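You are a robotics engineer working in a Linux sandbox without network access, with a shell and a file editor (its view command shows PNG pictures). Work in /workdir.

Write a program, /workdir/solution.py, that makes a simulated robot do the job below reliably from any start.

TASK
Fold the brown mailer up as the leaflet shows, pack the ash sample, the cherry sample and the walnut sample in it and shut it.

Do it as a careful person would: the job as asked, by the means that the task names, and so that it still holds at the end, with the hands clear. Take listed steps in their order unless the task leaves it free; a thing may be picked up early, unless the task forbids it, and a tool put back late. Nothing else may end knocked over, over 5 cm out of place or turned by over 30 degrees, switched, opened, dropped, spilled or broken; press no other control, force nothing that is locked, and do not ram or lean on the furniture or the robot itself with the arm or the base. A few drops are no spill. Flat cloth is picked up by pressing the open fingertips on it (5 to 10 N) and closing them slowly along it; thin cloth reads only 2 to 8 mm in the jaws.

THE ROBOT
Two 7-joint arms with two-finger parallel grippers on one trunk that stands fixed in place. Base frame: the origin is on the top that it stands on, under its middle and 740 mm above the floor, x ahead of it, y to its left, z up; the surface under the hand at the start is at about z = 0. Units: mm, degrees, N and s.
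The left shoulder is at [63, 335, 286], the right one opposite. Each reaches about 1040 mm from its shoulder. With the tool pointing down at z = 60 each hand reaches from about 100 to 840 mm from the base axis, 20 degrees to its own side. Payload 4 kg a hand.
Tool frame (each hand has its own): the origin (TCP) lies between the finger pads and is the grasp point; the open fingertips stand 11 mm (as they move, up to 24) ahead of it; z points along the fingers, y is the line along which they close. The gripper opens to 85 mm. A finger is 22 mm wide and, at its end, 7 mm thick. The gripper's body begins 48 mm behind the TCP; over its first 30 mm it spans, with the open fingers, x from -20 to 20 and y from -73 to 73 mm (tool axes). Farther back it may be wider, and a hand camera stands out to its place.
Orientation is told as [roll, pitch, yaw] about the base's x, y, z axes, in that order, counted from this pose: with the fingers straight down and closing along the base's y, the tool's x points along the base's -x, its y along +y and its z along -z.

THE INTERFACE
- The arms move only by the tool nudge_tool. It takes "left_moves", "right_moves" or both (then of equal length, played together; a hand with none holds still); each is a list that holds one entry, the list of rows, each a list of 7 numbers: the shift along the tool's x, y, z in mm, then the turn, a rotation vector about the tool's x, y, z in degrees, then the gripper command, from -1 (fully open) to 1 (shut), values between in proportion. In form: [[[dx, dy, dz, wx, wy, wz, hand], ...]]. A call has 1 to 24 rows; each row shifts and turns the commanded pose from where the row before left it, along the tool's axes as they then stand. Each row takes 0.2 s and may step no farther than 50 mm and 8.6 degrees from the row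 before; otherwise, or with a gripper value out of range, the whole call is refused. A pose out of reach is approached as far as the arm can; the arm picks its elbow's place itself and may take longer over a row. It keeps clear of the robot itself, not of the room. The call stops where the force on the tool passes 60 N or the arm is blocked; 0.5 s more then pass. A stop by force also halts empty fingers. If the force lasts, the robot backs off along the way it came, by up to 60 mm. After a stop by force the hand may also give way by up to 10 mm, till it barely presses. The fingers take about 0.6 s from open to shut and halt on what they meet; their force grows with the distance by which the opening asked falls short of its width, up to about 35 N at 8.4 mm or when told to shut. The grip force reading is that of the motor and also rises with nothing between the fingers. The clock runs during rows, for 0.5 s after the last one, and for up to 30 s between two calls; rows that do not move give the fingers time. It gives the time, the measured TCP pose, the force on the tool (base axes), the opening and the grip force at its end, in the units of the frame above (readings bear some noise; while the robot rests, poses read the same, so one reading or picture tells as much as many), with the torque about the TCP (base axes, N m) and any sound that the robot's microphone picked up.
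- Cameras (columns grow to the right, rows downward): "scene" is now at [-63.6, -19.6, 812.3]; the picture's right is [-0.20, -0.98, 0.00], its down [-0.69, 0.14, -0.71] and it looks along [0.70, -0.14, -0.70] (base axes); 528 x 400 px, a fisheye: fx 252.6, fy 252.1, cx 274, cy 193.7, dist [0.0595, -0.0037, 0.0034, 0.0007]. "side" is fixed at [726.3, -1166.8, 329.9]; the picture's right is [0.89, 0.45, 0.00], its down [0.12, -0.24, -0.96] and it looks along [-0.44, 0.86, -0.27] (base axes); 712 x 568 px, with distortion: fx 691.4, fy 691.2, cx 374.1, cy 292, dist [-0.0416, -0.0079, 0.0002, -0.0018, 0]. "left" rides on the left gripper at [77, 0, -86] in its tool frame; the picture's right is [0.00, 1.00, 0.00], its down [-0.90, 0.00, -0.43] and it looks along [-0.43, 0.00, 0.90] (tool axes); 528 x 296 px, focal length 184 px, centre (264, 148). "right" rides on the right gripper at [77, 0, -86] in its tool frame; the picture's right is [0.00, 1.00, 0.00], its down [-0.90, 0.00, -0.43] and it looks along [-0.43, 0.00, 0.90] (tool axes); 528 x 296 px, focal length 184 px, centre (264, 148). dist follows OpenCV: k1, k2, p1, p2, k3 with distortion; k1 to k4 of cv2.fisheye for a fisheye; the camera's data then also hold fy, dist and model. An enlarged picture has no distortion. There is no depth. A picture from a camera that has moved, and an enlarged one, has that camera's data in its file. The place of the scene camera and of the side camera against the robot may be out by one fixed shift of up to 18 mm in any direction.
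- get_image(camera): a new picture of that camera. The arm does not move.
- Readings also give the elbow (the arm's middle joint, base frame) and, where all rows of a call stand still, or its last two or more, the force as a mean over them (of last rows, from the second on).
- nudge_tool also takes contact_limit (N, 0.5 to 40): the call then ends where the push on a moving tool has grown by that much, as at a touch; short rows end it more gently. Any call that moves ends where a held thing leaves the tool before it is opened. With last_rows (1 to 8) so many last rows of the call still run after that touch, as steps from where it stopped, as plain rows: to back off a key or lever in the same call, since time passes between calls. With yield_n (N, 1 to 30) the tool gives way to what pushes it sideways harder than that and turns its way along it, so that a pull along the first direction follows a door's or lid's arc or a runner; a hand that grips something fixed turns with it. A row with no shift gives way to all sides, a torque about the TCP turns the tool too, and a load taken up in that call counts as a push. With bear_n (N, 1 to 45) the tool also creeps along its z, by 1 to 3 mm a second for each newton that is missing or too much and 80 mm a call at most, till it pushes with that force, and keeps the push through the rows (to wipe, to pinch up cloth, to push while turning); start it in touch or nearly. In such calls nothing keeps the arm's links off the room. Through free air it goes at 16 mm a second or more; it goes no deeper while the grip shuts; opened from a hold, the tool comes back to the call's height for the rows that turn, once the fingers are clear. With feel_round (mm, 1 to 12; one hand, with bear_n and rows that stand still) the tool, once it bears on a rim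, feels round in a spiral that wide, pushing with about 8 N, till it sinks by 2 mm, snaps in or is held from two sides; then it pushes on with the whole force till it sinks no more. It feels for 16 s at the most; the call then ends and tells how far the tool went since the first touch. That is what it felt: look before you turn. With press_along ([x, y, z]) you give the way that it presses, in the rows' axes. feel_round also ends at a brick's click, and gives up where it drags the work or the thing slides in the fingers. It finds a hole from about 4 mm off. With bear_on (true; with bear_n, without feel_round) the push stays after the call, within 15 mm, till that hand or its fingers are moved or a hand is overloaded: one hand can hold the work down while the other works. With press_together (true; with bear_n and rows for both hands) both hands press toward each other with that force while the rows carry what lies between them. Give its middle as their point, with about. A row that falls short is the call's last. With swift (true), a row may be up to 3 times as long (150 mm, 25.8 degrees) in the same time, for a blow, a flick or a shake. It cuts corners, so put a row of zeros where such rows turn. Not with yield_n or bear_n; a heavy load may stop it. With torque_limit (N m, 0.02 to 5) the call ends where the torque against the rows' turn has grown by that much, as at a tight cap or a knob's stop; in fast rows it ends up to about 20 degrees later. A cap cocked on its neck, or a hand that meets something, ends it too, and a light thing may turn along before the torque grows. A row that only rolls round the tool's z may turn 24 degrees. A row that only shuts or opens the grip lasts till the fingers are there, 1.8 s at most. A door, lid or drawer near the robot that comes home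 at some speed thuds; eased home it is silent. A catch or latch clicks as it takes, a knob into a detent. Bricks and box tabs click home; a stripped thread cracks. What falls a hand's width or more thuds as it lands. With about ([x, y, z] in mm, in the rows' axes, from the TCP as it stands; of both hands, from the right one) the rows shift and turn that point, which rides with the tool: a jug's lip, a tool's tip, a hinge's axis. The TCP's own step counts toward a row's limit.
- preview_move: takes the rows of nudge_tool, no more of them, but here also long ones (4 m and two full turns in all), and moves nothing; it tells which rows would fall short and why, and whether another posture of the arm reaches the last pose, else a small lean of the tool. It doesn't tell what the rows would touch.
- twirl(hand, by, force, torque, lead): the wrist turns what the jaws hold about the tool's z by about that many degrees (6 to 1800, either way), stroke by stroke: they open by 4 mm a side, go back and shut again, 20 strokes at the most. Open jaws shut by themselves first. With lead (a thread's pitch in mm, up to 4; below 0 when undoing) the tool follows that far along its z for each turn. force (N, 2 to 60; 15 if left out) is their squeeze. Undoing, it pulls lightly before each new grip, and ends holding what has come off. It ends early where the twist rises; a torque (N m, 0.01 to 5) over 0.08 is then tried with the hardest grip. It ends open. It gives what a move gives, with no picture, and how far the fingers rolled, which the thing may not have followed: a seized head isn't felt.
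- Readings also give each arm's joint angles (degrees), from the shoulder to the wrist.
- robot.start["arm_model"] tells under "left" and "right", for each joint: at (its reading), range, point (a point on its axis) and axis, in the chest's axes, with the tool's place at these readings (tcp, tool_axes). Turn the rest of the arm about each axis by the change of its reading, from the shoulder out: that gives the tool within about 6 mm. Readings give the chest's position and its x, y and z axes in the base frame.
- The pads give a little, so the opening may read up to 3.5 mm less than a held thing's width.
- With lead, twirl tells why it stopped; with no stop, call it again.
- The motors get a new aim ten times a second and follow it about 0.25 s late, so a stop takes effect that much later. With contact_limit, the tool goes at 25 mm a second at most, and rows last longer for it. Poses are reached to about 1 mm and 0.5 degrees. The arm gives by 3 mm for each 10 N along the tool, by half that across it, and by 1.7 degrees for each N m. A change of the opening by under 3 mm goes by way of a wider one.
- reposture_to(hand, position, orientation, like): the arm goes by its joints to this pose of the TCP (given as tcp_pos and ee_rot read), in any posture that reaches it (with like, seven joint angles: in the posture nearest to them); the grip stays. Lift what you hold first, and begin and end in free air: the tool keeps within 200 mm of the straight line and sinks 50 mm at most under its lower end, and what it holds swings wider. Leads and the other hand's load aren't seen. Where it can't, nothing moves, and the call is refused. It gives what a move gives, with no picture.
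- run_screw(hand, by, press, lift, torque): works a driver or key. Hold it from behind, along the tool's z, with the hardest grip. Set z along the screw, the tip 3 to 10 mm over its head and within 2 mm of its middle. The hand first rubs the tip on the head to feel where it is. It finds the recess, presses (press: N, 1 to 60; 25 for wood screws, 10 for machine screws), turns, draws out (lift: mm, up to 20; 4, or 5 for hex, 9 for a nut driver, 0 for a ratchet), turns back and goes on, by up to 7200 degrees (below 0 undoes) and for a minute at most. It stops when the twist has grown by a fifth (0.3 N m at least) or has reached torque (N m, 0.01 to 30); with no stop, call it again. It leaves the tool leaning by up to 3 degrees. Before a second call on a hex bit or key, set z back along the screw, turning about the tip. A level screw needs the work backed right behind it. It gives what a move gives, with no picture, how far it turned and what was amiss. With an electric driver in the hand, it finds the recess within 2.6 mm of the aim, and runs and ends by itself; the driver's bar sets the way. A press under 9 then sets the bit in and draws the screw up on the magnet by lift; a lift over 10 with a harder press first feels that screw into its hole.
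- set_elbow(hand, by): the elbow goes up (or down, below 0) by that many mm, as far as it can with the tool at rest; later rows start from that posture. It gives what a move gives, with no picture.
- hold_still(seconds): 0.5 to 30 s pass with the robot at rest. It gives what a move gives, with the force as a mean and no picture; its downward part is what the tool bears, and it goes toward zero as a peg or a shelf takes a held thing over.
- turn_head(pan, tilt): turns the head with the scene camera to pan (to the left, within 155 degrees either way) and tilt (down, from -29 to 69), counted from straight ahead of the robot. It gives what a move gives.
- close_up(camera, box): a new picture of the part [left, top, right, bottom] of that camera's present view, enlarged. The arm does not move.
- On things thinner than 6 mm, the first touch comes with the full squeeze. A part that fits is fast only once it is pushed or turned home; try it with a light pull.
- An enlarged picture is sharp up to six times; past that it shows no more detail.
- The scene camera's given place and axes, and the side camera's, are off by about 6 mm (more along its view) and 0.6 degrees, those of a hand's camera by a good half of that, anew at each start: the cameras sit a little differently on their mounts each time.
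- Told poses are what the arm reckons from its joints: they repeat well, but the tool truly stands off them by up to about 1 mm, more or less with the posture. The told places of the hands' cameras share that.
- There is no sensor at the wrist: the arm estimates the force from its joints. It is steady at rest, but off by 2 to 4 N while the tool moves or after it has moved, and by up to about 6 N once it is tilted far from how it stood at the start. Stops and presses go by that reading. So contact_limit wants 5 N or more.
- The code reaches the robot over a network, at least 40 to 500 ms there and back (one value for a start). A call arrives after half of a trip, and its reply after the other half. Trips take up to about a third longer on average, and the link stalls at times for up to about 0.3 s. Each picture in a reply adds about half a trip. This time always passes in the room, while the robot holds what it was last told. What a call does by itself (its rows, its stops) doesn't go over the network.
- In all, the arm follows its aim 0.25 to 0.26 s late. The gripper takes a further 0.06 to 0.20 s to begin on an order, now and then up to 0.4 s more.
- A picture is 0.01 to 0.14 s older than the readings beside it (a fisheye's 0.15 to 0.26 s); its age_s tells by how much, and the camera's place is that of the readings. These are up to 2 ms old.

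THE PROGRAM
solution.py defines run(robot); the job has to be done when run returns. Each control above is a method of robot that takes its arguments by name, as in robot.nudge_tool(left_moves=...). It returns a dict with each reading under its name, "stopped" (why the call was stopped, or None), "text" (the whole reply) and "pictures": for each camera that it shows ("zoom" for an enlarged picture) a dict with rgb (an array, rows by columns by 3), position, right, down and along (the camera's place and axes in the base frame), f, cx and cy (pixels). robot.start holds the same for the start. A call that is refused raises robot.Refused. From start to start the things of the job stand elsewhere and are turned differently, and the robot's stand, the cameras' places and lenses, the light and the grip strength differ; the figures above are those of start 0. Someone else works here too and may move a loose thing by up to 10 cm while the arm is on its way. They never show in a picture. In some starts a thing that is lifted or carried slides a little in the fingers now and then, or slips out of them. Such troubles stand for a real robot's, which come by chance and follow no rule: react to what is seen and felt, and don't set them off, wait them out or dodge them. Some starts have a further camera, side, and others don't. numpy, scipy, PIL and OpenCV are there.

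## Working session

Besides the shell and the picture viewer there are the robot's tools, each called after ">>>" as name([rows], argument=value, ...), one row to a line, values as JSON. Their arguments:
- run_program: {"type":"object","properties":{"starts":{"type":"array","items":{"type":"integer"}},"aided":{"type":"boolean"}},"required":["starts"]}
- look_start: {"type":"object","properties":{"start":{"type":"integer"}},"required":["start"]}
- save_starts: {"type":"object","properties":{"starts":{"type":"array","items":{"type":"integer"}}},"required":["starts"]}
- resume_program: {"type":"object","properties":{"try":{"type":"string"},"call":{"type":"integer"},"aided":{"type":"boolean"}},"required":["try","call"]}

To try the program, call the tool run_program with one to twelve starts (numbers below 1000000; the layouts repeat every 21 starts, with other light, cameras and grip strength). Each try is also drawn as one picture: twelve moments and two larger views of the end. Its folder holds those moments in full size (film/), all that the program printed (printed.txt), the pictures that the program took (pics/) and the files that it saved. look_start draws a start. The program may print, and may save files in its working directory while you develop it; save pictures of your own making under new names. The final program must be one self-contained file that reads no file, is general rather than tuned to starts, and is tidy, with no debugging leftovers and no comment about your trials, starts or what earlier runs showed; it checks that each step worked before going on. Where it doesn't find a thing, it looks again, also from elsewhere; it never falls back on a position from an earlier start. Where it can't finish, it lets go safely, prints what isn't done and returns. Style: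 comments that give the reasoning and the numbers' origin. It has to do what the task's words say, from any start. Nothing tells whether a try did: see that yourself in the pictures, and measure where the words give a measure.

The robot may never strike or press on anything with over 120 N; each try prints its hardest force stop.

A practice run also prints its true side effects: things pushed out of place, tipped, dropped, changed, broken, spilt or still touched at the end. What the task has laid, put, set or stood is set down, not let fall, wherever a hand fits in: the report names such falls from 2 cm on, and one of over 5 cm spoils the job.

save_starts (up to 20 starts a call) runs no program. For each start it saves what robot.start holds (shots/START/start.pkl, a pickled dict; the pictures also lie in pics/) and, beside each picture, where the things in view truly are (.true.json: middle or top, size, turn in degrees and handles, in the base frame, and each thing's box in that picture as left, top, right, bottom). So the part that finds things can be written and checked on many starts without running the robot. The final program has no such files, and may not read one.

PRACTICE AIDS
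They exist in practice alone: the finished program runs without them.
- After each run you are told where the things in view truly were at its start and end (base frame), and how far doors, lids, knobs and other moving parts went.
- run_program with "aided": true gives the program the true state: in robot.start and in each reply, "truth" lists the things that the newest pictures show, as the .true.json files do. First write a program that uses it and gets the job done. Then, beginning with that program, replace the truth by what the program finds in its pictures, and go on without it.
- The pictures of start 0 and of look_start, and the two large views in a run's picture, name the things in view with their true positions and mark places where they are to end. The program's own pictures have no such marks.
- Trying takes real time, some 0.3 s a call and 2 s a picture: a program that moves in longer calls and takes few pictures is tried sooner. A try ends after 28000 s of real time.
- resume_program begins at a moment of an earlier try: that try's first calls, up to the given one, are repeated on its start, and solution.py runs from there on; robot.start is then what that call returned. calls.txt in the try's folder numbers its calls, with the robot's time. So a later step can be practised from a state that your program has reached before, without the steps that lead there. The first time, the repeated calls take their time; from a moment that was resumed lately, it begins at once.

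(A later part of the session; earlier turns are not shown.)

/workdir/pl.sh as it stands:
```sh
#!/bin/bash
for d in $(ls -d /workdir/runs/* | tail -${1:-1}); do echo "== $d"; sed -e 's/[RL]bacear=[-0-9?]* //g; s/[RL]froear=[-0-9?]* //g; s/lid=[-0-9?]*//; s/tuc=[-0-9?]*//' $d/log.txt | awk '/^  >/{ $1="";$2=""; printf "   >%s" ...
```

>>> resume_program(try="048_start1", call=162, aided=true)

```text
start 1: the program ran to its end; ended at 307 s after 18 calls; force stops 0; side effects: sample box is still touched; sample box left side is still touched; picture: runs/055_start1/film.png
truly, at the start (base frame, mm): brown mailer middle [292.0, -469.0, 2.0], turned -57.0 degrees; ash sample middle [479.0, -772.0, 8.0], turned 53.0 degrees; brown mailer inside top [295.0, -467.0, 3.0], turned -57.0 degrees; cherry sample middle [510.0, -609.0, 8.0], turned -65.0 degrees; walnut sample middle [672.0, -452.0, 8.0], turned -139.0 degrees; brown mailer right inner wall middle [409.0, -647.0, 2.0], turned to 0.0 degrees (shut 90.0, open 0.0); brown mailer right wall top middle [389.0, -616.0, 2.0], turned to 0.0 degrees (shut 90.0, open 0.0); brown mailer right outer wall middle [368.0, -584.0, 2.0], turned to 0.0 degrees (shut 90.0, open 0.0); brown mailer right back ear middle [441.0, -523.0, 2.0], turned to 0.0 degrees (shut 90.0, open 0.0); brown mailer right front ear middle [283.0, -627.0, 2.0], turned to -0.0 degrees (shut 90.0, open 0.0); brown mailer right lid wing middle [516.0, -462.0, 2.0], turned to 0.0 degrees (shut 90.0, open 0.0); brown mailer back wall middle [372.0, -416.0, 2.0], turned to -0.0 degrees (shut 90.0, open 0.0); brown mailer front wall middle [212.0, -521.0, 2.0], turned to 0.0 degrees (shut 90.0, open 0.0); leaflet middle [582.0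, -104.0, 133.0], turned -43.0 degrees; brown mailer lid middle [451.0, -364.0, 2.0], turned to -0.0 degrees (shut 90.0, open 0.0); brown mailer left lid wing middle [387.0, -266.0, 2.0], turned to 0.0 degrees (shut 90.0, open 0.0)
truly, at the end (base frame, mm): brown mailer middle [336.0, -295.0, 2.0], turned 151.0 degrees; ash sample middle [479.0, -772.0, 8.0], turned 53.0 degrees; brown mailer inside top [334.0, -299.0, 3.0], turned 151.0 degrees; cherry sample middle [542.0, -643.0, 8.0], turned 45.0 degrees; walnut sample middle [717.0, -454.0, 8.0], turned -137.0 degrees; brown mailer left inner wall middle [420.0, -342.0, 37.0], turned to 96.1 degrees (shut 90.0, open 0.0); brown mailer left outer wall middle [426.0, -346.0, 36.0], turned to 89.6 degrees (shut 90.0, open 0.0); brown mailer left front ear middle [441.0, -311.0, 37.0], turned to 89.5 degrees (shut 90.0, open 0.0); brown mailer left wall top middle [423.0, -344.0, 71.0], turned to 83.2 degrees (shut 90.0, open 0.0); brown mailer left back ear middle [405.0, -377.0, 37.0], turned to 89.5 degrees (shut 90.0, open 0.0); brown mailer right outer wall middle [215.0, -228.0, 2.0], turned to 0.1 degrees (shut 90.0, open 0.0); brown mailer front wall middle [367.0, -239.0, 36.0], turned to 84.0 degrees (shut 90.0, open 0.0); brown mailer right front ear middle [258.0, -174.0, 34.0], turned to -7.0 degrees (shut 90.0, open 0.0); brown mailer back wall middle [304.0, -352.0, 36.0], turned to 84.0 degrees (shut 90.0, open 0.0); brown mailer right back ear middle [189.0, -302.0, 33.0], turned to -25.2 degrees (shut 90.0, open 0.0); brown mailer right wall top middle [182.0, -210.0, 2.0], turned to -0.1 degrees (shut 90.0, open 0.0)
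truly, parts that move: brown mailer right inner wall turns from 90 (shut) to 0 (open) degrees: 0 at the start, 0 to 0 on the way, 0 at the end; brown mailer right wall top turns from 90 (shut) to 0 (open) degrees: 0 at the start, -0.1 to 0 on the way, -0.1 at the end; brown mailer right outer wall turns from 90 (shut) to 0 (open) degrees: 0 at the start, 0 to 0.1 on the way, 0.1 at the end; brown mailer right back ear turns from 90 (shut) to 0 (open) degrees: 0 at the start, -25.2 to 0 on the way, -25.2 at the end; brown mailer right front ear turns from 90 (shut) to 0 (open) degrees: -0 at the start, -7 to -0 on the way, -7 at the end; brown mailer right lid wing turns from 90 (shut) to 0 (open) degrees: 0 at the start, 0 to 0 on the way, 0 at the end; brown mailer back wall turns from 90 (shut) to 0 (open) degrees: -0 at the start, -0 to 84 on the way, 84 at the end; brown mailer front wall turns from 90 (shut) to 0 (open) degrees: 0 at the start, 0 to 84 on the way, 84 at the end
```

```bash
cd /workdir && ./pl.sh
```

```text
== /workdir/runs/055_start1

pinch g20 #3 t288 r -96.9 -10.5 38.3 F 12.8 -0.2 22.8 w17.3   >  Ltop=49 Linn=123 Lout=90 fro=81 bac=81 | box 0 0 2 yaw 0 tilt 0
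set g0 #6 t293 r -96.9 -10.3 35.0 F -13.8 1.3 33.8 w28.5   >  Ltop=70.2 Linn=98.2 Lout=90.7 fro=82 bac=82 | box 0 0 2 yaw 0 tilt 0
air0 g28 #9 t300 r -100.7 -11.0 36.7 F -2.0 -0.8 0.6 w9.3   >  Ltop=68.9 Linn=111.1 Lout=90.0 fro=83 bac=83 | box -1 -0 2 yaw 0 tilt 0
down0_2_0 g28 #11 t301 r -100.7 -11.0 36.5 F 0.6 -0.1 22.0 w9.3   >  Ltop=69.9 Linn=110.2 Lout=90.0 fro=83 bac=83 | box -1 -0 2 yaw 0 tilt 0
down0_-3_0 g28 #13 t303 r -100.8 -11.0 35.5 F 0.5 -1.1 39.4 w9.3   >  Ltop=75.1 Linn=105.1 Lout=90.1 fro=83 bac=83 | box -1 -0 2 yaw 0 tilt 0
   SOUND heard: click, click
down0_-7_0 g28 #15 t305 r -100.8 -10.8 33.8 F 2.9 0.9 36.3 w9.3   >  Ltop=82.1 Linn=98.3 Lout=90.1 fro=84 bac=84 | box -1 -0 2 yaw 0 tilt 0
eased g0 #17 t307 r -98.1 -11.0 39.9 F -1.8 -1.6 -1.2 w15.7   >  Ltop=83.2 Linn=96.1 Lout=89.6 fro=84 bac=84 | box -1 -0 2 yaw 0 tilt 0
```

```bash
cd /workdir && ls dev && cat dev/g_fold.py
```

```text
a_geom.py
b_arm.py
c_blank.py
coll.py
d_steer.py
e1.py
e10.py
e11.py
e12.py
e13.py
e14.py
e15.py
e16.py
e17.py
e18.py
e19.py
e2.py
e20.py
e21.py
e22.py
e24.py
e25.py
e3.py
e4.py
e5.py
e6.py
e7.py
e8.py
e9.py
f_prim.py
g_fold.py
h_model.py
i_shut.py
j_see.py
k_job.py
kin0.py
lib0.py
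ov.py
p1.py
p2.py
p3.py
p4.py
p5.py
p6.py
pre.py
prim0.py
util.py
y_stub.py
z_dev.py
# ---------------------------------------------------------------- folding: walls, ears and sides

def scoop(rig, hand, crease, camera_side, start, radii, last, lean):
    """Raises a whole chain of panels with the open pad, from under its pried-up end."""
    def at(a, r, lean_now=None):
        return pad_at(crease.point + r * crease.way(a), crease.flat, camera_side,
                      lean - a / 4 if lean_now is None else lean_now, 50)

    def low(r, z):
        return pad_at(crease.point * [1, 1, 0] + r * crease.flat + z * UP, crease.flat, camera_side, lean, 50)

    rig.move({hand: [low(start + 15, 45), low(start + 10, 8)]})
    rig.move({hand: [low(radii[0], 8)] + [at(a, np.interp(a, (10, last), radii)) for a in np.linspace(10, last, 12)]},
             step=20, rest=5)
    return at


def front_wall(rig, B):
    U, V, hand = B.U, B.V, "left"
    lk = lambda t: rig.look(t, at=(0, 0, 60), half=200) #dev
    rig.expect(['front']) #dev
    hold_down(rig, "right", B(-75, 52, 3), tool(-U, V, 24), 70)
    rig.to(hand, B(120, -140, 100))
    at, top = pry(rig, hand, Crease(B(-70, -61.5, 1.5), -V), 68, -U, 80)
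    rig.move({hand: [at(25, top), at(75, top + 10)]})
    crease, R = Crease(B(55, -61.5, 1.5), -V), tool(-U, -V, 15)
    rig.move({hand: [(B(55, -150, 105), R, 0), crease.push(20, 82, R)]})
    sweep(rig, hand, crease, 52, 25, 146, R)
    lk('front') #dev
    rig.move({hand: [crease.push(a, 56, R) for a in range(135, 65, -13)] + [(B(55, -110, 130), R)]})
    lift_off(rig, "right", 100)
    lk('free') #dev


def back_wall(rig, B):
    U, V, hand = B.U, B.V, "right"
    lk = lambda t: rig.look(t, at=(0, 90, 100), half=260) #dev
    rig.expect(['back','lid','tuck',('wing',1),('wing',-1)],angles={'front':90,('front ear',1):-22,('front ear',-1):-22}) #dev
    rig.to(hand, B(-70, 290, 110))
    hold_down(rig, "left", B(-50, -20, 3), tool(-V, -V, 9), 110)
    at, top = pry(rig, hand, Crease(B(-55, 250.4, 1.5), V), 61, -U, 70, squeeze=7)
    rig.move({hand: [at(30, top), at(80, top)]})
    crease = Crease(B(-60, 61.5, 1.5), V)
    at = scoop(rig, hand, crease, -U, 250, (212, 200), 85, 45)

    def R(a):
        return tool(-U, V, 55 - max(a - 30, 0) / 12)

    rig.move({hand: [at(70, 215), at(55, 245), at(42, 285, 45), crease.push(22, 285, R(0)), crease.push(12, 200, R(0))]})
    rig.move({hand: [crease.push(18, 110, R(0)), crease.push(32, 62, R(0))]}, step=25)
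    crease = Crease(B(-70, 61.5, 1.5), V)
    sweep(rig, hand, crease, 52, 42, 151, R)
    lk('back') #dev
    rig.move({hand: [crease.push(a, 55, R(a)) for a in range(135, 55, -13)] + [crease.push(15, 170, R(0))]})
    rig.expect(angles={'back':84,'lid':-39,'tuck':26,('back ear',1):-31,('back ear',-1):-31}) #dev
    lk('free') #dev


def ear(rig, hand, B, side, end):
    out, inward = side * B.U, -end * B.V
    lk = lambda t: rig.look(t, at=(side * 110, 0, 60), half=190) #dev
    name = ("back ear" if end > 0 else "front ear", side); rig.expect([name]) #dev
    crease = Crease(B(side * 100, end * 62.3, 32), out, inward)

    def R(a):
        slant = np.interp(a, (50, 150), (5, 38 if end > 0 else 17))
        way = out * cos(slant) + inward * sin(slant)
        roll = 0 if end > 0 else np.interp(a, (20, 110), (0, 90))
        return tool(turn(UP, -side * roll) @ way, way, np.interp(a, (100, 150), (44, 36)))

    def fork(a, r):
        across = R(0)[:, 1] * np.sign(R(0)[:, 1] @ inward)
        return crease.point + r * crease.way(a) + (max(a, 0) / 7 - 15) * UP + 23 * across - ahead(50) * R(0)[:, 2], R(0), 50

    def outside(pose, far, up=0):
        return (pose[0] + far * out + up * UP, *pose[1:])

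    rig.move({hand: [outside(fork(-47, 56), 75, 30), outside(fork(-47, 56), 40), fork(-47, 56)]})
    rig.move({hand: [fork(a, 46) for a in range(-30, 61, 15)]}, rest=5)
    rig.move({hand: [fork(35, 48), outside(fork(20, 48), 50), outside(crease.push(0, 48, R(0)), 45), crease.push(0, 48, R(0))]})
    lk('behind') #dev
    at = sweep(rig, hand, crease, 44, 10, 154, R, sink=14)
    lk('ear') #dev
    rig.move({hand: [at(a) for a in range(140, 70, -13)] + [outside(at(75), 85, 20)]})
    rig.expect(angles={name: 90}) #dev
    lk('free') #dev


def on_side(raised, curled, reach):
    """(inward, up) of the point on the inner wall's outer face that lies `reach` from its crease,
    while the outer wall is `raised` and the two creases of the top are `curled` in all."""
    parts = ((69.2, raised), (7.2, raised + curled / 2), (reach, raised + curled), (1.5, raised + curled - 90))
    return vec(0, 1.5) + sum(length * vec(-cos(a), sin(a)) for length, a in parts)


def side_wall(rig, hand, B, side):
    out, camera_side = side * B.U, -B.V
    lk = lambda t: rig.look(t, at=(side * 110, 0, 60), half=170) #dev
    rig.expect([(n,side) for n in('outer','top','inner')]) #dev
    at, top = pry(rig, hand, Crease(B(side * 175.8, 0, 1.5), out), 69, camera_side, 72, squeeze=8)
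    rig.move({hand: [at(32, top), at(90, top)]})
    lk('pried') #dev

    def outer(point, lean, opening=50):
        return pad_at(B(side * (103 - point[0]), 0, point[1]), out, camera_side, lean, opening)

    def inner(point, lean, opening=50):
        return outer(point - opening * vec(cos(lean), sin(lean)), lean, opening)

    rig.move({hand: [outer((-165, 45), 30), outer((-150, 14), 34)]})
    curl = [outer(on_side(raised, 40 + .73 * raised, 31), 36 - raised / 4) for raised in np.linspace(10, 76, 9)]
    rig.move({hand: [outer((-112, 14), 36)] + curl}, step=20, rest=10)
    lk('scooped') #dev
    rig.move({hand: curl[:2:-1] + [outer((-85, 80), 20), outer((-85, 135), 20), inner((-115, 145), 25), inner((-100, 84), 38)]})
    lk('outside') #dev
    rig.move({hand: [inner(on_side(raised, raised + 10, 31), 42) for raised in range(25, 76, 10)]}, step=15)
    lk('up') #dev
    for way in ([(82, 92, 49), (90, 100, 46)], [(90, 115, 44), (90, 130, 43), (90, 145, 41)]):
        poses = []
        for raised, curled, height in way:
            low = vec(-1.5 - height * cos(raised), height)
            across = on_side(raised, curled, 31) - low
            poses.append(outer(low, heading(across), np.linalg.norm(across)))
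        rig.move({hand: poses}, step=10, swing=5)
        lk(f'roll{curled}'); rig.say('roll', [hand]) #dev
    rig.expect(angles={(n,side):90 for n in('outer','top','inner')}) #dev


def lock_side(rig, hand, B, side):
    def lk(t): rig.say(t+' g%.0f'%rig.now[hand+'_gripper_force'],[hand]); rig.look(t,at=(side*90,0,60),half=150) #dev
    rig.expect([(n,side) for n in('outer','top','inner','front ear','back ear')]) #dev

    def astride(z, opening, lean=28, v=-22):
        R = tool(-B.V, B.V, lean)
        return B(side * (104.5 - max(opening, 10) / 2), v, z + 11 * sin(lean)) - ahead(opening) * R[:, 2], R, opening

    heard, z = rig.heard, 0
    rig.move({hand: [astride(42, 36, 6, -3), astride(36, 41), astride(14, 42)]}, step=6, swing=4)
    rig.move({hand: [astride(13, w) for w in (36, 30, 24, 20)] + [astride(z, 17)]}, step=3, rest=3)
    lk('palm') #dev
    for force in (42, 46, 48, 50, 50, 52, 52, 52):
        z = max(z - np.clip((force - rig.force(hand)[2]) / 3, -3, 5), -22)
        rig.move({hand: [astride(z, 14)] * 2 + [astride(z, 5)] * 4 + [astride(z, 13)] * 5}, step=3)
        lk('press%d aim %.0f' % (force, z)) #dev
        if rig.heard > heard:
            break
    rig.move({hand: [astride(14, 15), astride(30, 15, 15, 0)]}, step=6, swing=4)
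    if rig.heard == heard:
        raise Trouble("the tabs of a side wall did not click home")


def slide(rig, hand, B, goal):
    """Slides the box to the goal by what the hand has hold of."""
    p, R = rig.aim[hand]
    frames = [Frame(B.c + k * (goal.c - B.c), B.yaw + k * wrap(goal.yaw - B.yaw)) for k in np.linspace(0, 1, 7)[1:]]
    rig.move({hand: [(F.out(B.local(p)) + UP, F.M @ B.M.T @ R) for F in frames]}, step=16, swing=4)
```

```bash
cd /workdir && cat dev/e25.py && cat dev/b_arm.py && cat dev/a_geom.py
```

```text
def main(b):
    mock=type(b.robot).__name__=='Mock'; side=-1; hand='right'
    if mock:
        B=b.truebox(STATION); b.posture('left',tips_at(B(65,-5,3),tool(-B.V,-B.V,8))[0],tool(-B.V,-B.V,8),20); b.grip('left',0); b.posture('right',B(-99.4,0,70),tool(-B.V)); b.grip('right',30)
    else: b.pic('scene')
    B=b.truebox(); out=side*B.U
    def astride(z,inner,outer=104.5,lean=28,v=-22):
        R=tool(-B.V,B.V,lean); w=outer-inner
        return B(side*(inner+outer)/2,v,z+11*sin(lean))-ahead(w)*R[:,2],R,w
    def lk(t):
        b.say(t+' g%.0f'%(b.now[hand+'_gripper_force']),[hand]); b.look(t,at=(side*90,0,70),half=150)
    def go(t,*a):
        b.move({hand:[astride(*x) for x in a]},step=2,rest=3); lk(t)
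    b.move({hand:[astride(42,68.5,104.5,6,-3),astride(36,63.5),astride(16,62.5)]},step=6,swing=4)
    go('pinch',(15,68,104.5),(14,80,104.5),(13,90,104.5),(12,101,101),(6,101,101))
    b.fine=1
    go('set',(4,88,102),(3,76,104),(2,70,98),(-4,70,98))
    b.call('hold_still',seconds=2)
    for w in(0,5,7):
        if b.heard: break
        c=99.
        b.move({hand:[astride(10,c-8,c+8)]+[astride(10,c-w/2,c+w/2)]*4},step=4,rest=2); lk('air%d'%w)
        for z,ww in((2,w),(-3,w),(-7,w),(-7,w+5),(-7,12)):
            if b.heard: break
            b.move({hand:[astride(z,c-ww/2,c+ww/2)]},step=4,rest=3); lk('down%d_%d_%d'%(w,z,ww))
    b.move({hand:[astride(14,89.5)]},step=5); lk('eased')
# ---------------------------------------------------------------- the arms

# Shoulder, link lengths and joint senses are read off robot.start["arm_model"].
SHOULDER = {"left": vec(60, 330, 286), "right": vec(60, -330, 286)}
SENSE = {"left": vec(-1, 1, 1, 1, 1, 1, 1), "right": vec(1, 1, -1, 1, -1, 1, -1)}
RANGE = np.array([[-175, 175], [-126, 126], [-175, 175], [2, 145], [-175, 175], [-117, 117], [-175, 175]])
UPPER_ARM, FOREARM, WRIST_TO_TCP = 420.8, 314.4, 309.5
TIP = 23.8    # the shut fingertips stand this far ahead of the TCP


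def arm_points(hand, p, R, swivel=0):
    """Shoulder, elbow and wrist for a tool pose (swivel 0: elbow at its highest), or None."""
    S, W = SHOULDER[hand], p - WRIST_TO_TCP * R[:, 2]
    d = np.linalg.norm(W - S)
    if not 245 < d < UPPER_ARM + FOREARM - 1:    # 245: the elbow's limit of 145 degrees
        return None
    n = (W - S) / d
    along = (UPPER_ARM ** 2 - FOREARM ** 2 + d * d) / (2 * d)
    return S, S + along * n + np.sqrt(UPPER_ARM ** 2 - along ** 2) * (turn(n, swivel) @ unit(UP - n * n[2])), W


def joints(hand, p, R, swivel=0, flip=False):
    """Joint angles for a tool pose, or None where it is out of reach."""
    points = arm_points(hand, p, R, swivel)
    if points is None:
        return None
    S, E, W = points
    q, M = [], np.eye(3)
    for link, flipped in ((E - S, False), (W - E, False), (R[:, 2], flip)):
        d = M.T @ unit(link)
        roll, bend = heading(d), np.degrees(np.arccos(np.clip(d[2], -1, 1)))
        q += [roll + 180, -bend] if flipped else [roll, bend]
        M = M @ turn(UP, q[-2]) @ turn([0, 1, 0], q[-1])
    return wrap(vec(*q, heading(-M.T @ R[:, 0])) * SENSE[hand])


def spare(q):
    """Degrees left to the nearest joint limit."""
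    return -99. if q is None else float(np.minimum(q - RANGE[:, 0], RANGE[:, 1] - q).min())


class Trouble(Exception):
    """A step did not come out as it should."""


class Rig:
    """Moves the hands through poses given in the base frame, and checks that they got there."""

    def __init__(self, robot):
        self.robot, self.now, self.heard, self.carrying = robot, robot.start, 0, False
        self.aim = {h: self.pose(h) for h in HANDS}    # rows count from the commanded pose
        self.opening = {h: float(np.clip(self.width(h), 0, 85)) for h in HANDS}

    def pose(self, hand):
        R = Rotation.from_euler("xyz", self.now[hand + "_ee_rot"], degrees=True).as_matrix()
        return vec(*self.now[hand + "_tcp_pos"]), R @ FINGERS_DOWN

    def force(self, hand):
        return vec(*self.now[hand + "_wrist_force"])

    def width(self, hand):
        return self.now[hand + "_gripper_width"]

    def call(self, control, **arguments):
        reply = getattr(self.robot, control)(**arguments)
        if "left_tcp_pos" in reply:
            self.now = reply
        self.heard += reply["text"].count("click")
        return reply

    def rows(self, ways, step, swing):
        """Rows for one or both hands. A way is a list of (position, axes[, opening])."""
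        rows, stage = {h: [] for h in ways}, []
        state = {h: (*self.aim[h], self.opening[h]) for h in ways}
        for i in range(max(map(len, ways.values()))):
            goals, count = {}, 1
            for h, way in ways.items():
                p, R, *w = way[min(i, len(way) - 1)]
                goals[h] = (p, R, w[0] if w else state[h][2])
                count = max(count, np.linalg.norm(p - state[h][0]) / step, angle_between(state[h][1], R) / swing)
            count = int(np.ceil(count - 1e-6))
            stage += [i] * count
            for h, (p, R, w) in goals.items():
                p0, axes, w0 = state[h]
                spin = Rotation.from_matrix(axes.T @ R).as_rotvec() / count
                for k in range(1, count + 1):
                    grip = np.clip(1 - (w0 + (w - w0) * k / count) / 42.5, -1, 1)
                    rows[h].append([float(x) for x in (*axes.T @ (p - p0) / count, *np.degrees(spin), grip)])
                    axes = axes @ Rotation.from_rotvec(spin).as_matrix()
                state[h] = (p, R, w)
        return rows, stage, state

    def move(self, ways, step=40, swing=8, rest=0, **options):
        """Plays the ways together. Returns True where a contact_limit ended the move."""
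        rows, stage, goal = self.rows(ways, step, swing)
        for h in rows:
            rows[h] += [[0.] * 6 + rows[h][-1][6:]] * rest
        for first in range(0, len(next(iter(rows.values()))), 24):
            reply = self.call("nudge_tool", **{h + "_moves": [r[first:first + 24]] for h, r in rows.items()}, **options)
            short = "out of reach" in reply["text"]
            if "left the tool" in (reply["stopped"] or "") and not self.carrying:
                # Card that gives way between the fingers is taken for a slip: go on from there.
                row = first + int(re.search(r"row (\d+)", reply["stopped"])[1])
                for h in ways:
                    self.aim[h], self.opening[h] = self.pose(h), 42.5 * (1 - rows[h][row - 1][6])
                done = stage[min(row, len(stage)) - 1]
                return self.move({h: way[min(done, len(way) - 1):] for h, way in ways.items()}, step, swing, rest, **options)
            if reply["stopped"] or short:
                for h in ways:
                    p = self.pose(h)[0]
                    if "as far along" in (reply["stopped"] or "") and len(ways[h]) == 1:
                        line = unit(goal[h][0] - self.aim[h][0])    # the aim stays on the rows' line
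                        self.aim[h] = (self.aim[h][0] + line * ((p - self.aim[h][0]) @ line), goal[h][1])
                    else:
                        self.aim[h] = self.pose(h)
                    self.opening[h] = goal[h][2]
                if "contact_limit" in options and not short:
                    return True
                raise Trouble("the %s hand stopped short: %s" % (" and ".join(ways), reply["stopped"] or "out of reach"))
        for h in ways:
            self.aim[h], self.opening[h] = goal[h][:2], goal[h][2]
        return False

    def to(self, hand, p, R=None, opening=None, **options):
        R = self.aim[hand][1] if R is None else R
        return self.move({hand: [(p, R, self.opening[hand] if opening is None else opening)]}, **options)

    def by(self, hand, shift, **options):
        return self.to(hand, self.aim[hand][0] + shift, **options)

    def grip(self, hand, opening):
        self.to(hand, self.aim[hand][0], opening=opening)

    def posture(self, hand, p, R, swivel=0, flips=(False, True)):
        """Goes by the joints, into the posture with the elbow up and the forearm least twisted."""
        like = max((joints(hand, p, R, swivel, flip) for flip in flips),
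                   key=lambda q: -999 if q is None else min(spare(q), 25) - abs(q[4]) / 10)
        if like is None:
            raise Trouble("a pose of the %s hand is out of reach" % hand)
        self.call("reposture_to", hand=hand, position=p.tolist(), like=like.tolist(),
                  orientation=Rotation.from_matrix(R @ FINGERS_DOWN).as_euler("xyz", degrees=True).tolist())
        there = self.pose(hand)
        if np.linalg.norm(there[0] - p) > 5 or angle_between(there[1], R) > 3:
            self.aim[hand] = there
            raise Trouble("the %s arm did not reach its posture" % hand)
        self.aim[hand] = (p, R)


import math
import re

import numpy as np
import cv2
from scipy.linalg import block_diag
from scipy.spatial.transform import Rotation

# ---------------------------------------------------------------- geometry

HANDS = ("left", "right")
UP = np.array([0., 0., 1.])
FINGERS_DOWN = np.diag([-1., 1., -1.])    # the tool's axes at [0, 0, 0]


def vec(*a):
    return np.array(a, float)


def unit(v):
    return np.asarray(v, float) / (np.linalg.norm(v) + 1e-12)


def cos(deg):
    return np.cos(np.radians(deg))


def sin(deg):
    return np.sin(np.radians(deg))


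def wrap(deg):
    return (deg + 180) % 360 - 180


def heading(v):
    return np.degrees(np.arctan2(v[1], v[0]))


def toward(deg):
    return vec(cos(deg), sin(deg), 0)


def turn(axis, deg):
    return Rotation.from_rotvec(unit(axis) * np.radians(deg)).as_matrix()


def angle_between(R0, R1):
    return np.degrees(Rotation.from_matrix(R0.T @ R1).magnitude())


def tool(camera_side, lean_to=UP, lean=0):
    """Fingers down, camera toward `camera_side`; then the wrist is leant toward `lean_to`."""
    x = unit(camera_side)
    R = np.column_stack([x, np.cross(-UP, x), -UP])
    return turn(np.cross(UP, lean_to), lean) @ R if lean else R


class Frame:
    """A place and a heading on the table."""

    def __init__(self, centre, yaw):
        self.c, self.yaw, self.M = vec(centre[0], centre[1], 0), float(wrap(yaw)), turn(UP, yaw)
        self.U, self.V = self.M.T[:2]

    def __call__(self, u, v, z=0):
        return self.c + self.M @ vec(u, v, z)

    def out(self, points):
        return self.c + np.asarray(points, float) @ self.M.T

    def local(self, points):
        return (np.asarray(points, float) - self.c) @ self.M


# The table runs obliquely past the robot: these point to its back and along it to the right.
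BACK, ALONG = toward(45), toward(-45)


def st(back, along):
    return back * BACK + along * ALONG
```

```bash
cd /workdir && cat dev/k_job.py dev/y_stub.py dev/z_dev.py
```

```text
# ---------------------------------------------------------------- the job

STATION2 = Frame(st(22, 557), 119)
PACK_STATION = Frame(st(45, 480), 119)
PL = 230
WING_STATION = Frame(st(-35, 535), 42)
STATION3 = Frame(st(30, 620), 90)
SIDE = ("outer", "top", "inner")


def overlook(rig):
    rig.move({h: [(rig.aim[h][0] * [1, 1, 0] + max(rig.aim[h][0][2], 300) * UP, rig.aim[h][1], 85)] for h in HANDS})
    for h, p in (("right", st(0, 600)), ("left", st(100, 280))):
        rig.posture(h, p + 320 * UP, tool(toward(CAMERA_SIDE)))


def hover(rig, eyes, name):
    S = eyes.samples[name]
    p, R = gripping(S(0, 0, 8), camera_side_for(S))
    rig.move({"right": [(p + 150 * UP, R, 85)]})
    return eyes.sample(name)


def gap(frame, half, points):
    """Distance from a rectangle on the table to the nearest of the points."""
    return np.linalg.norm(np.maximum(abs(frame.local(points)[:, :2]) - half, 0), axis=1).min()


SAMPLE_RIM = densely(SAMPLE, 12)


def in_the_work(S):
    """Whether a sample lies where the mailer or the hands come down to the table at the stations."""
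    rim = S.out(SAMPLE_RIM)
    return (rim @ ALONG < np.interp(rim @ BACK, (-175, -155, -35, -15), (610, 650, 660, 770))).any()


def parking_plan(samples, swept, table_end):
    def crowded(A, B):    # 14 by 50: the open fingers
        return min(gap(P, half, Q.out(SAMPLE_RIM)) for P, Q in ((A, B), (B, A)) for half in ((55, 34), (14, 50))) == 0

    spots = [Frame(st(back, along), yaw) for back in range(-230, 170, 10) for along in np.arange(table_end - 36, 630, -10) for yaw in (-45, 45)]
    spots = [S for S in spots if not in_the_work(S) and np.linalg.norm((S.c - SHOULDER["right"])[:2]) < 680
             and (S.out(SAMPLE) @ BACK).min() > -255]
    dear = np.array([15 * max(25 - gap(S, (45, 24), swept), 0) + 3 * max(S.c @ ALONG + 80 - table_end, 0) for S in spots])
    for pull in (0, 10):    # the nearest places, or, on a short table, packed into its front corner
        places, plan = dict(samples), {}
        for name in sorted(samples, key=lambda n: samples[n].c @ (BACK - ALONG)):
            if in_the_work(samples[name]) or gap(samples[name], (45, 24), swept) < 20:
                cost = dear + [np.linalg.norm(S.c - samples[name].c) + pull * S.c @ (BACK - ALONG) for S in spots]
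                plan[name] = next((spots[i] for i in cost.argsort() if not any(crowded(spots[i], places[n]) for n in places if n != name)), None)
                places[name] = plan[name] or samples[name]
        if all(plan.values()):
            return plan
    raise Trouble("there is no room to lay the samples aside")


def park(rig, eyes, swept):
    for name, spot in parking_plan(eyes.samples, swept, eyes.end).items():
        S = hover(rig, eyes, name)
        pick(rig, S, 11, 26)
        put_down(rig, spot.c, camera_side_for(spot), 11, 26)
        rig.by("right", 150 * UP)
        eyes.samples[name] = spot
        eyes.sample(name)


def steer(rig, eyes, route):
    for _ in range(8):
        B = eyes.B
        if np.linalg.norm(B.c - STATION.c) < 12 and abs(wrap(B.yaw - STATION.yaw)) < 4:
            return
        cage, poses = route.strokes(B)[0]
        stroke(rig, cage, poses)
        eyes.mailer("stroke", poses[-1])


def fold_side(rig, eyes, hand, side, between):
    ear(rig, hand, eyes.B, side, 1)
    eyes.mailer("ear")
    ear(rig, hand, eyes.B, side, -1)
    between(eyes.B)
    side_wall(rig, hand, eyes.mailer("ears"), side)
    lock_side(rig, hand, eyes.mailer("rolled"), side)
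    rig.grip(hand, 0)
    lift_off(rig, HANDS[hand == "left"], 110)
    eyes.mailer("locked")


def pack(rig, eyes):
    for name, u, depth in (("ash", 54, 11), ("cherry", -54, 11), ("walnut", 0, 8)):
        S = hover(rig, eyes, name)
        pick(rig, S, depth, 115)
        B = eyes.B
        rig.to("right", B(-240, 0, rig.aim["right"][0][2]), tool(toward(-10)))
        p, R = gripping(B(np.sign(u) * 26, 5, 19 - depth), -B.V)
        rig.move({"right": [(p + 105 * UP, R)]}, step=30)
        B = eyes.mailer("over")
        put_down(rig, B(np.sign(u) * 26, 5, 3), -B.V, depth, 105)
        if u:
            push_aside(rig, B, np.sign(u), 26, abs(u))
        rig.move({"right": [(rig.aim["right"][0] + 110 * UP, R), (B(0, 0, 170), R, 85)]})
        eyes.mailer("packed")
        rig.to("right", B(-240, 0, 170), tool(toward(-10)))


def do(rig, eyes):
    overlook(rig)
    eyes.mailer("first")
    rig.to("right", st(-60, 640) + 330 * UP, tool(toward(-110)))
    eyes.mailer("second")
    rig.to("right", st(-20, 820) + 300 * UP, tool(toward(-45)))
    eyes.mailer("third")
    eyes.find_samples()
    route = Route(225)
    swept = np.vstack([pose.out(np.c_[densely(OUTLINE, 30), densely(OUTLINE, 30)[:, 0] * 0]) for _, poses in route.strokes(eyes.B) for pose in poses])
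    park(rig, eyes, swept)
    overlook(rig)
    eyes.mailer("parked")
    steer(rig, eyes, Route(225, [S.c for S in eyes.samples.values()]))
    overlook(rig)
    B = eyes.mailer("station")

    rig.move({"right": [(B(-75, 120, 110), tool(-B.U), 0)]})
    front_wall(rig, B)
    B = eyes.mailer("front")
    back_wall(rig, B)
    B = eyes.mailer("back")

    lift_off(rig, "left", 25)
    hold_down(rig, "left", B(65, -5, 3), tool(-B.V, -B.V, 8), 22)
    rig.to("right", B(-260, 200, 80))
    eyes.mailer("held")
    fold_side(rig, eyes, "right", -1, lambda B: None)

    B = eyes.B
    rig.to("left", B(150, -110, 200), tool(-B.V))
    rig.expect(list(PANELS)) #dev
    slide(rig, "right", B, STATION2)
    rig.expect(box=STATION2) #dev
    leave_wall(rig, "right")
    B = eyes.mailer("station2", STATION2)
    rig.expect() #dev
    rig.to("right", B(-70, 0, 135), tool(-B.U))
    hold_down(rig, "right", B(-55, 0, 3), tool(-B.U), 95)
    rig.posture("left", B(230, 40, 130), tool(B.U, B.U, 40))
    eyes.mailer("held2")
    fold_side(rig, eyes, "left", 1, lambda B: rig.to("left", B(240, -10, 110), tool(-B.V, B.U, 6)))
    B = eyes.B
    rig.to("right", B(-170, 0, 200), tool(-B.V))
    rig.expect(list(PANELS)) #dev
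    slide(rig, "left", B, PACK_STATION)
    rig.expect(box=PACK_STATION) #dev
    B = PACK_STATION
    leave_wall(rig, "left")
    rig.expect() #dev
    rig.to("left", B(PL, -40, 170), tool(-B.V))
    eyes.mailer("open", B)

    pack(rig, eyes)

    B = eyes.B
    rig.to("right", STATION2(-200, 100, 280), tool(-B.U, B.V, 20))
    rig.to("left", B(130, -60, 170))
    take_wall(rig, "left", B, 1)
    B = eyes.mailer("taken")
    rig.expect(list(PANELS)) #dev
    slide(rig, "left", B, STATION2)
    rig.expect(box=STATION2) #dev
    start_wing(rig, "right", eyes.mailer("slid", STATION2), -1, eyes.lid(-44))
    wing(rig, "right", eyes.mailer("started"), -1, eyes.lid(-44), 0)
    B = eyes.mailer("wing")
    leave_wall(rig, "left")
    rig.to("left", B(200, -40, 200), tool(-B.V))
    rig.to("right", B(-190, -40, 170), tool(-B.V))
    take_wall(rig, "right", eyes.mailer("loose"), -1)
    B = eyes.mailer("taken2")
    rig.expect(list(PANELS)) #dev
    slide(rig, "right", B, WING_STATION)
    rig.expect(box=WING_STATION) #dev
    rig.expect() #dev
    B = WING_STATION
    rig.posture("left", B(160, 130, 290), tool(B.U, B.U + B.V, 20), 10)
    start_wing(rig, "left", eyes.mailer("wingstation", B), 1, eyes.lid(-10))
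    B = wing(rig, "left", eyes.mailer("started2"), 1, eyes.lid(-10), 1)
    rig.by("left", 60 * UP)
    B = eyes.mailer("wing2", B)
    rig.expect(list(PANELS)) #dev
    slide(rig, "right", B, STATION3)
    rig.expect(box=STATION3) #dev
    rig.expect() #dev
    leave_wall(rig, "right")

    B = eyes.mailer("station3", STATION3)
    rig.move({"right": [(B(-130, -60, 330), tool(-B.V)), (B(-60, 30, 340), tool(-B.U))]})
    rig.posture("left", B(200, -18, 180), tool(-B.V, B.U, 35), 10)
    anchor(rig, "left", eyes.mailer("before"), 1)
    bend_tuck(rig, "right", eyes.mailer("anchored"), eyes.lid(-10), eyes.tuck(26))
    shut_lid(rig, "right", eyes.mailer("tuck"), eyes.lid(-22))
    lift_off(rig, "left", 120, unit(UP + B.U))
    rig.call("hold_still", seconds=5)
    eyes.mailer("end")


import pickle, os
class Stub(Eyes):
    def __init__(s,rig): super().__init__(rig); s.k=0; s.mock=type(rig.robot).__name__=='Mock'; s.all=[]
    def dump(s,tag):
        b=s.rig; s.k+=1
        if not s.mock: pickle.dump(dict(pics=b.kept[:],truth=dict(b.truth),fresh=b.fresh),open(f'v{s.k:02d}_{tag}.pkl','wb'))
        b.kept.clear()
    def mailer(s,tag,guess=None):
        b=s.rig
        if guess is not None: b.expect(box=guess)
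        G=guess or s.B
        if G is None: t=b.truth['brown mailer']; G=Frame(t['centre'],t['yaw'])
        flat=tag in('first','second','third','parked','stroke','station','front')
        P=G.out(np.c_[OUTLINE,OUTLINE[:,0]*0]) if flat else G.out([(u,v,z) for u in(-150,150) for v,z in((-80,0),(80,0),(190,200))]+([(u,0,0) for u in(-245,245)] if not getattr(s,'sides',0) else []))
        if tag=='open': s.sides=1
        if not s.mock:
            V=[s.view('left'),s.view('right'),s.view('scene',P,45)]
            if tag in('second','third'): s.all.append(V[1])
            if tag in('packed','end','over'): s.view('right',G.out([(u,v,z) for u in(-105,105) for v in(-65,65) for z in(0,70)]),15)
        s.dump(tag)
        b.B=G; b.say(tag,q=tag in('held','locked','held2','taken','wing2','anchored')); b.angles(tag); s.B=b.truebox()
        if tag in('packed','end'): print('   samples',[(s.B.local(b.truth[n+' sample']['centre']).round().tolist(),round(wrap(b.truth[n+' sample']['yaw']-s.B.yaw))) for n in s.samples])
        return s.B
    def find_samples(s):
        s.samples={n:Frame(s.rig.truth[n+' sample']['centre'],s.rig.truth[n+' sample']['yaw']) for n in WOODS}
        s.end=float(os.environ.get('END',955)) if s.mock else s.table_end(s.all); print('table end',s.end)
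        if not s.mock:
            for n in WOODS: s.view('right',s.samples[n].c[None],90)
            s.dump('samples')
    def sample(s,n):
        if not s.mock:
            s.view('right',s.samples[n].c[None],150); s.dump('sample_'+n); t=s.rig.truth[n+' sample']
            d=np.linalg.norm(s.samples[n].c[:2]-t['centre'][:2]); print('   sample',n,'off %.1f'%d,round(s.samples[n].c@BACK),round(s.samples[n].c@ALONG))
            s.samples[n]=Frame(t['centre'],t['yaw'])
        else: print('sample',n,round(s.samples[n].c@BACK),round(s.samples[n].c@ALONG),s.samples[n].yaw)
        return s.samples[n]
    def ang(s,n,d): return d if s.mock else s.rig.truth['brown mailer '+n]['now']
    def lid(s,d): return s.ang('back wall',85)+s.ang('lid',d)
    def tuck(s,d): return s.ang('tuck flap',d)
def main(b):
    b.look=lambda *a,**k:None
    do(b,Stub(b))
import os, traceback, builtins
from PIL import Image
def variant():
    for k in range(100):
        try: os.close(os.open(f'/tmp/var_{RUNID}_{k}',os.O_CREAT|os.O_EXCL)); return k
        except FileExistsError: pass
def print(*a):
    with open('log.txt','a') as f: f.write(' '.join(str(x) for x in a)+'\n')
def dproject(cam,P):
    d=np.asarray(P,float)-np.array(cam['position'])
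    x=d@np.array(cam['right']); y=d@np.array(cam['down']); z=d@np.array(cam['along'])
    a,b=x/z,y/z
    if cam.get('model')=='fisheye':
        r=np.hypot(x,y)+1e-9; th=np.arctan2(r,z); k=cam['dist']
        td=th*(1+k[0]*th**2+k[1]*th**4+k[2]*th**6+k[3]*th**8)
        a,b=x/r*td,y/r*td
    return cam['cx']+cam['f']*a,cam['cy']+cam.get('fy',cam['f'])*b
class Dev(Rig):
    def __init__(s,robot):
        s.truth={}; s.n=0; s.cams={}; s.B=None; s.ncall=0
        super().__init__(robot); s.note(robot.start)
    def note(s,r):
        if r.get('truth'): s.fresh=[t['name'] for t in r['truth']]
        for t in (r.get('truth') or []): s.truth[t['name']]=t
    def call(s,control,**a):
        r=super().call(control,**a); s.note(r); s.ncall+=1
        if r.get('stopped') or 'out of reach' in r['text']: print('   STOP #%d'%s.ncall,control,r.get('stopped'),r['text'][max(0,r['text'].find('out of reach')-80):][:200].replace('\n',' ') if 'out of reach' in r['text'] else '')
        for l in r['text'].split('\n'):
            if any(w in l.lower() for w in('click','thud','sound','crack','hear')): print('   SOUND',l[:150])
        return r
    kept=[]
    def keep(s,camera,p):
        if type(s.robot).__name__!='Mock': s.kept.append(dict(camera=camera,pic={k:v for k,v in p.items() if k!='rgb'},png=cv2.imencode('.png',p['rgb'])[1].tobytes(),now={k:v for k,v in s.now.items() if k not in('pictures','truth')}))
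    def say(s,tag,hands=HANDS,q=False):
        f=lambda v:' '.join(f'{x:.1f}' for x in v)
        B=s.B or Frame((0,0),0)
        print(tag,f"#{s.ncall} t{s.now['clock']:.0f}",' | '.join(f"{h[0]} {f(B.local(s.pose(h)[0]))} F {f(s.force(h)@B.M)} w{s.width(h):.1f}"+(f" q{np.round(s.now[h+'_joint angles']).astype(int).tolist()}" if q else '') for h in hands))
    def save(s,c,tag):
        s.n+=1
        im=c['rgb'].copy(); cv2.putText(im,tag,(4,16),0,.55,(255,255,0),2)
        Image.fromarray(im).save(f's{s.n:02d}_{tag}.png')
        import pickle; pickle.dump(dict(cam={k:v for k,v in c.items() if k!='rgb'},poses={h:(*s.pose(h),s.width(h)) for h in HANDS},truth=dict(s.truth)),open(f's{s.n:02d}_{tag}.pkl','wb'))
    def pic(s,cam,tag=None):
        c=s.call('get_image',camera=cam)['pictures'][cam]
        if tag: s.save(c,tag)
        return c
    def look(s,tag,at=(0,0,60),half=260,cam='side'):
        if cam not in s.cams: s.cams[cam]=s.robot.start.get('pictures',{}).get(cam) or s.pic(cam)
        c=s.cams[cam]; P=s.B(*at)
        u,v=dproject(c,P); k=c['f']*half/np.linalg.norm(P-c['position'])
        H,W=c['rgb'].shape[:2]
        box=[int(max(0,u-k)),int(max(0,v-k*H/W)),int(min(W,u+k)),int(min(H,v+k*H/W))]
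        z=s.call('close_up',camera=cam,box=box)['pictures']['zoom']
        s.save(z,tag); s.angles(tag)
    def angles(s,tag=''):
        if 'brown mailer' not in s.truth: return
        ab=lambda n:''.join(w[0].upper() if w in('left','right') else w[:3] for w in n.split()[2:] if w not in('wall','flap'))
        m=s.truth['brown mailer']; d=s.B.local(vec(*m['centre']))
        print('  >',tag,' '.join(f"{ab(n)}={t['now']:.{int(getattr(s,'fine',0) and any(k in n for k in('top','inner','outer')))}f}"+('' if n in s.fresh else '?') for n,t in s.truth.items() if 'now' in t and abs(t['now'])>1.5),f"| box {d[0]:.0f} {d[1]:.0f} {d[2]:.0f} yaw {wrap(m['yaw']-s.B.yaw):.0f} tilt {m['tilt']}")
    def expect(s,skip=(),**a):
        if 'box' in a:
            s.B=a['box']
            if type(s.robot).__name__=='Mock': s.robot.setbox(a['box'])
        elif type(s.robot).__name__=='Mock': s.robot.expect(skip,a)
    def truebox(s,expect=None):
        if expect is not None:
            s.B=expect
            if type(s.robot).__name__=='Mock': s.robot.setbox(expect)
            s.look('box')
        t=s.truth['brown mailer']; s.B=Frame(t['centre'],t['yaw']); return s.B
def run(robot):
    try: main(Dev(robot))
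    except Exception: print(traceback.format_exc()[-900:])
np.set_printoptions(precision=1,suppress=True)
```

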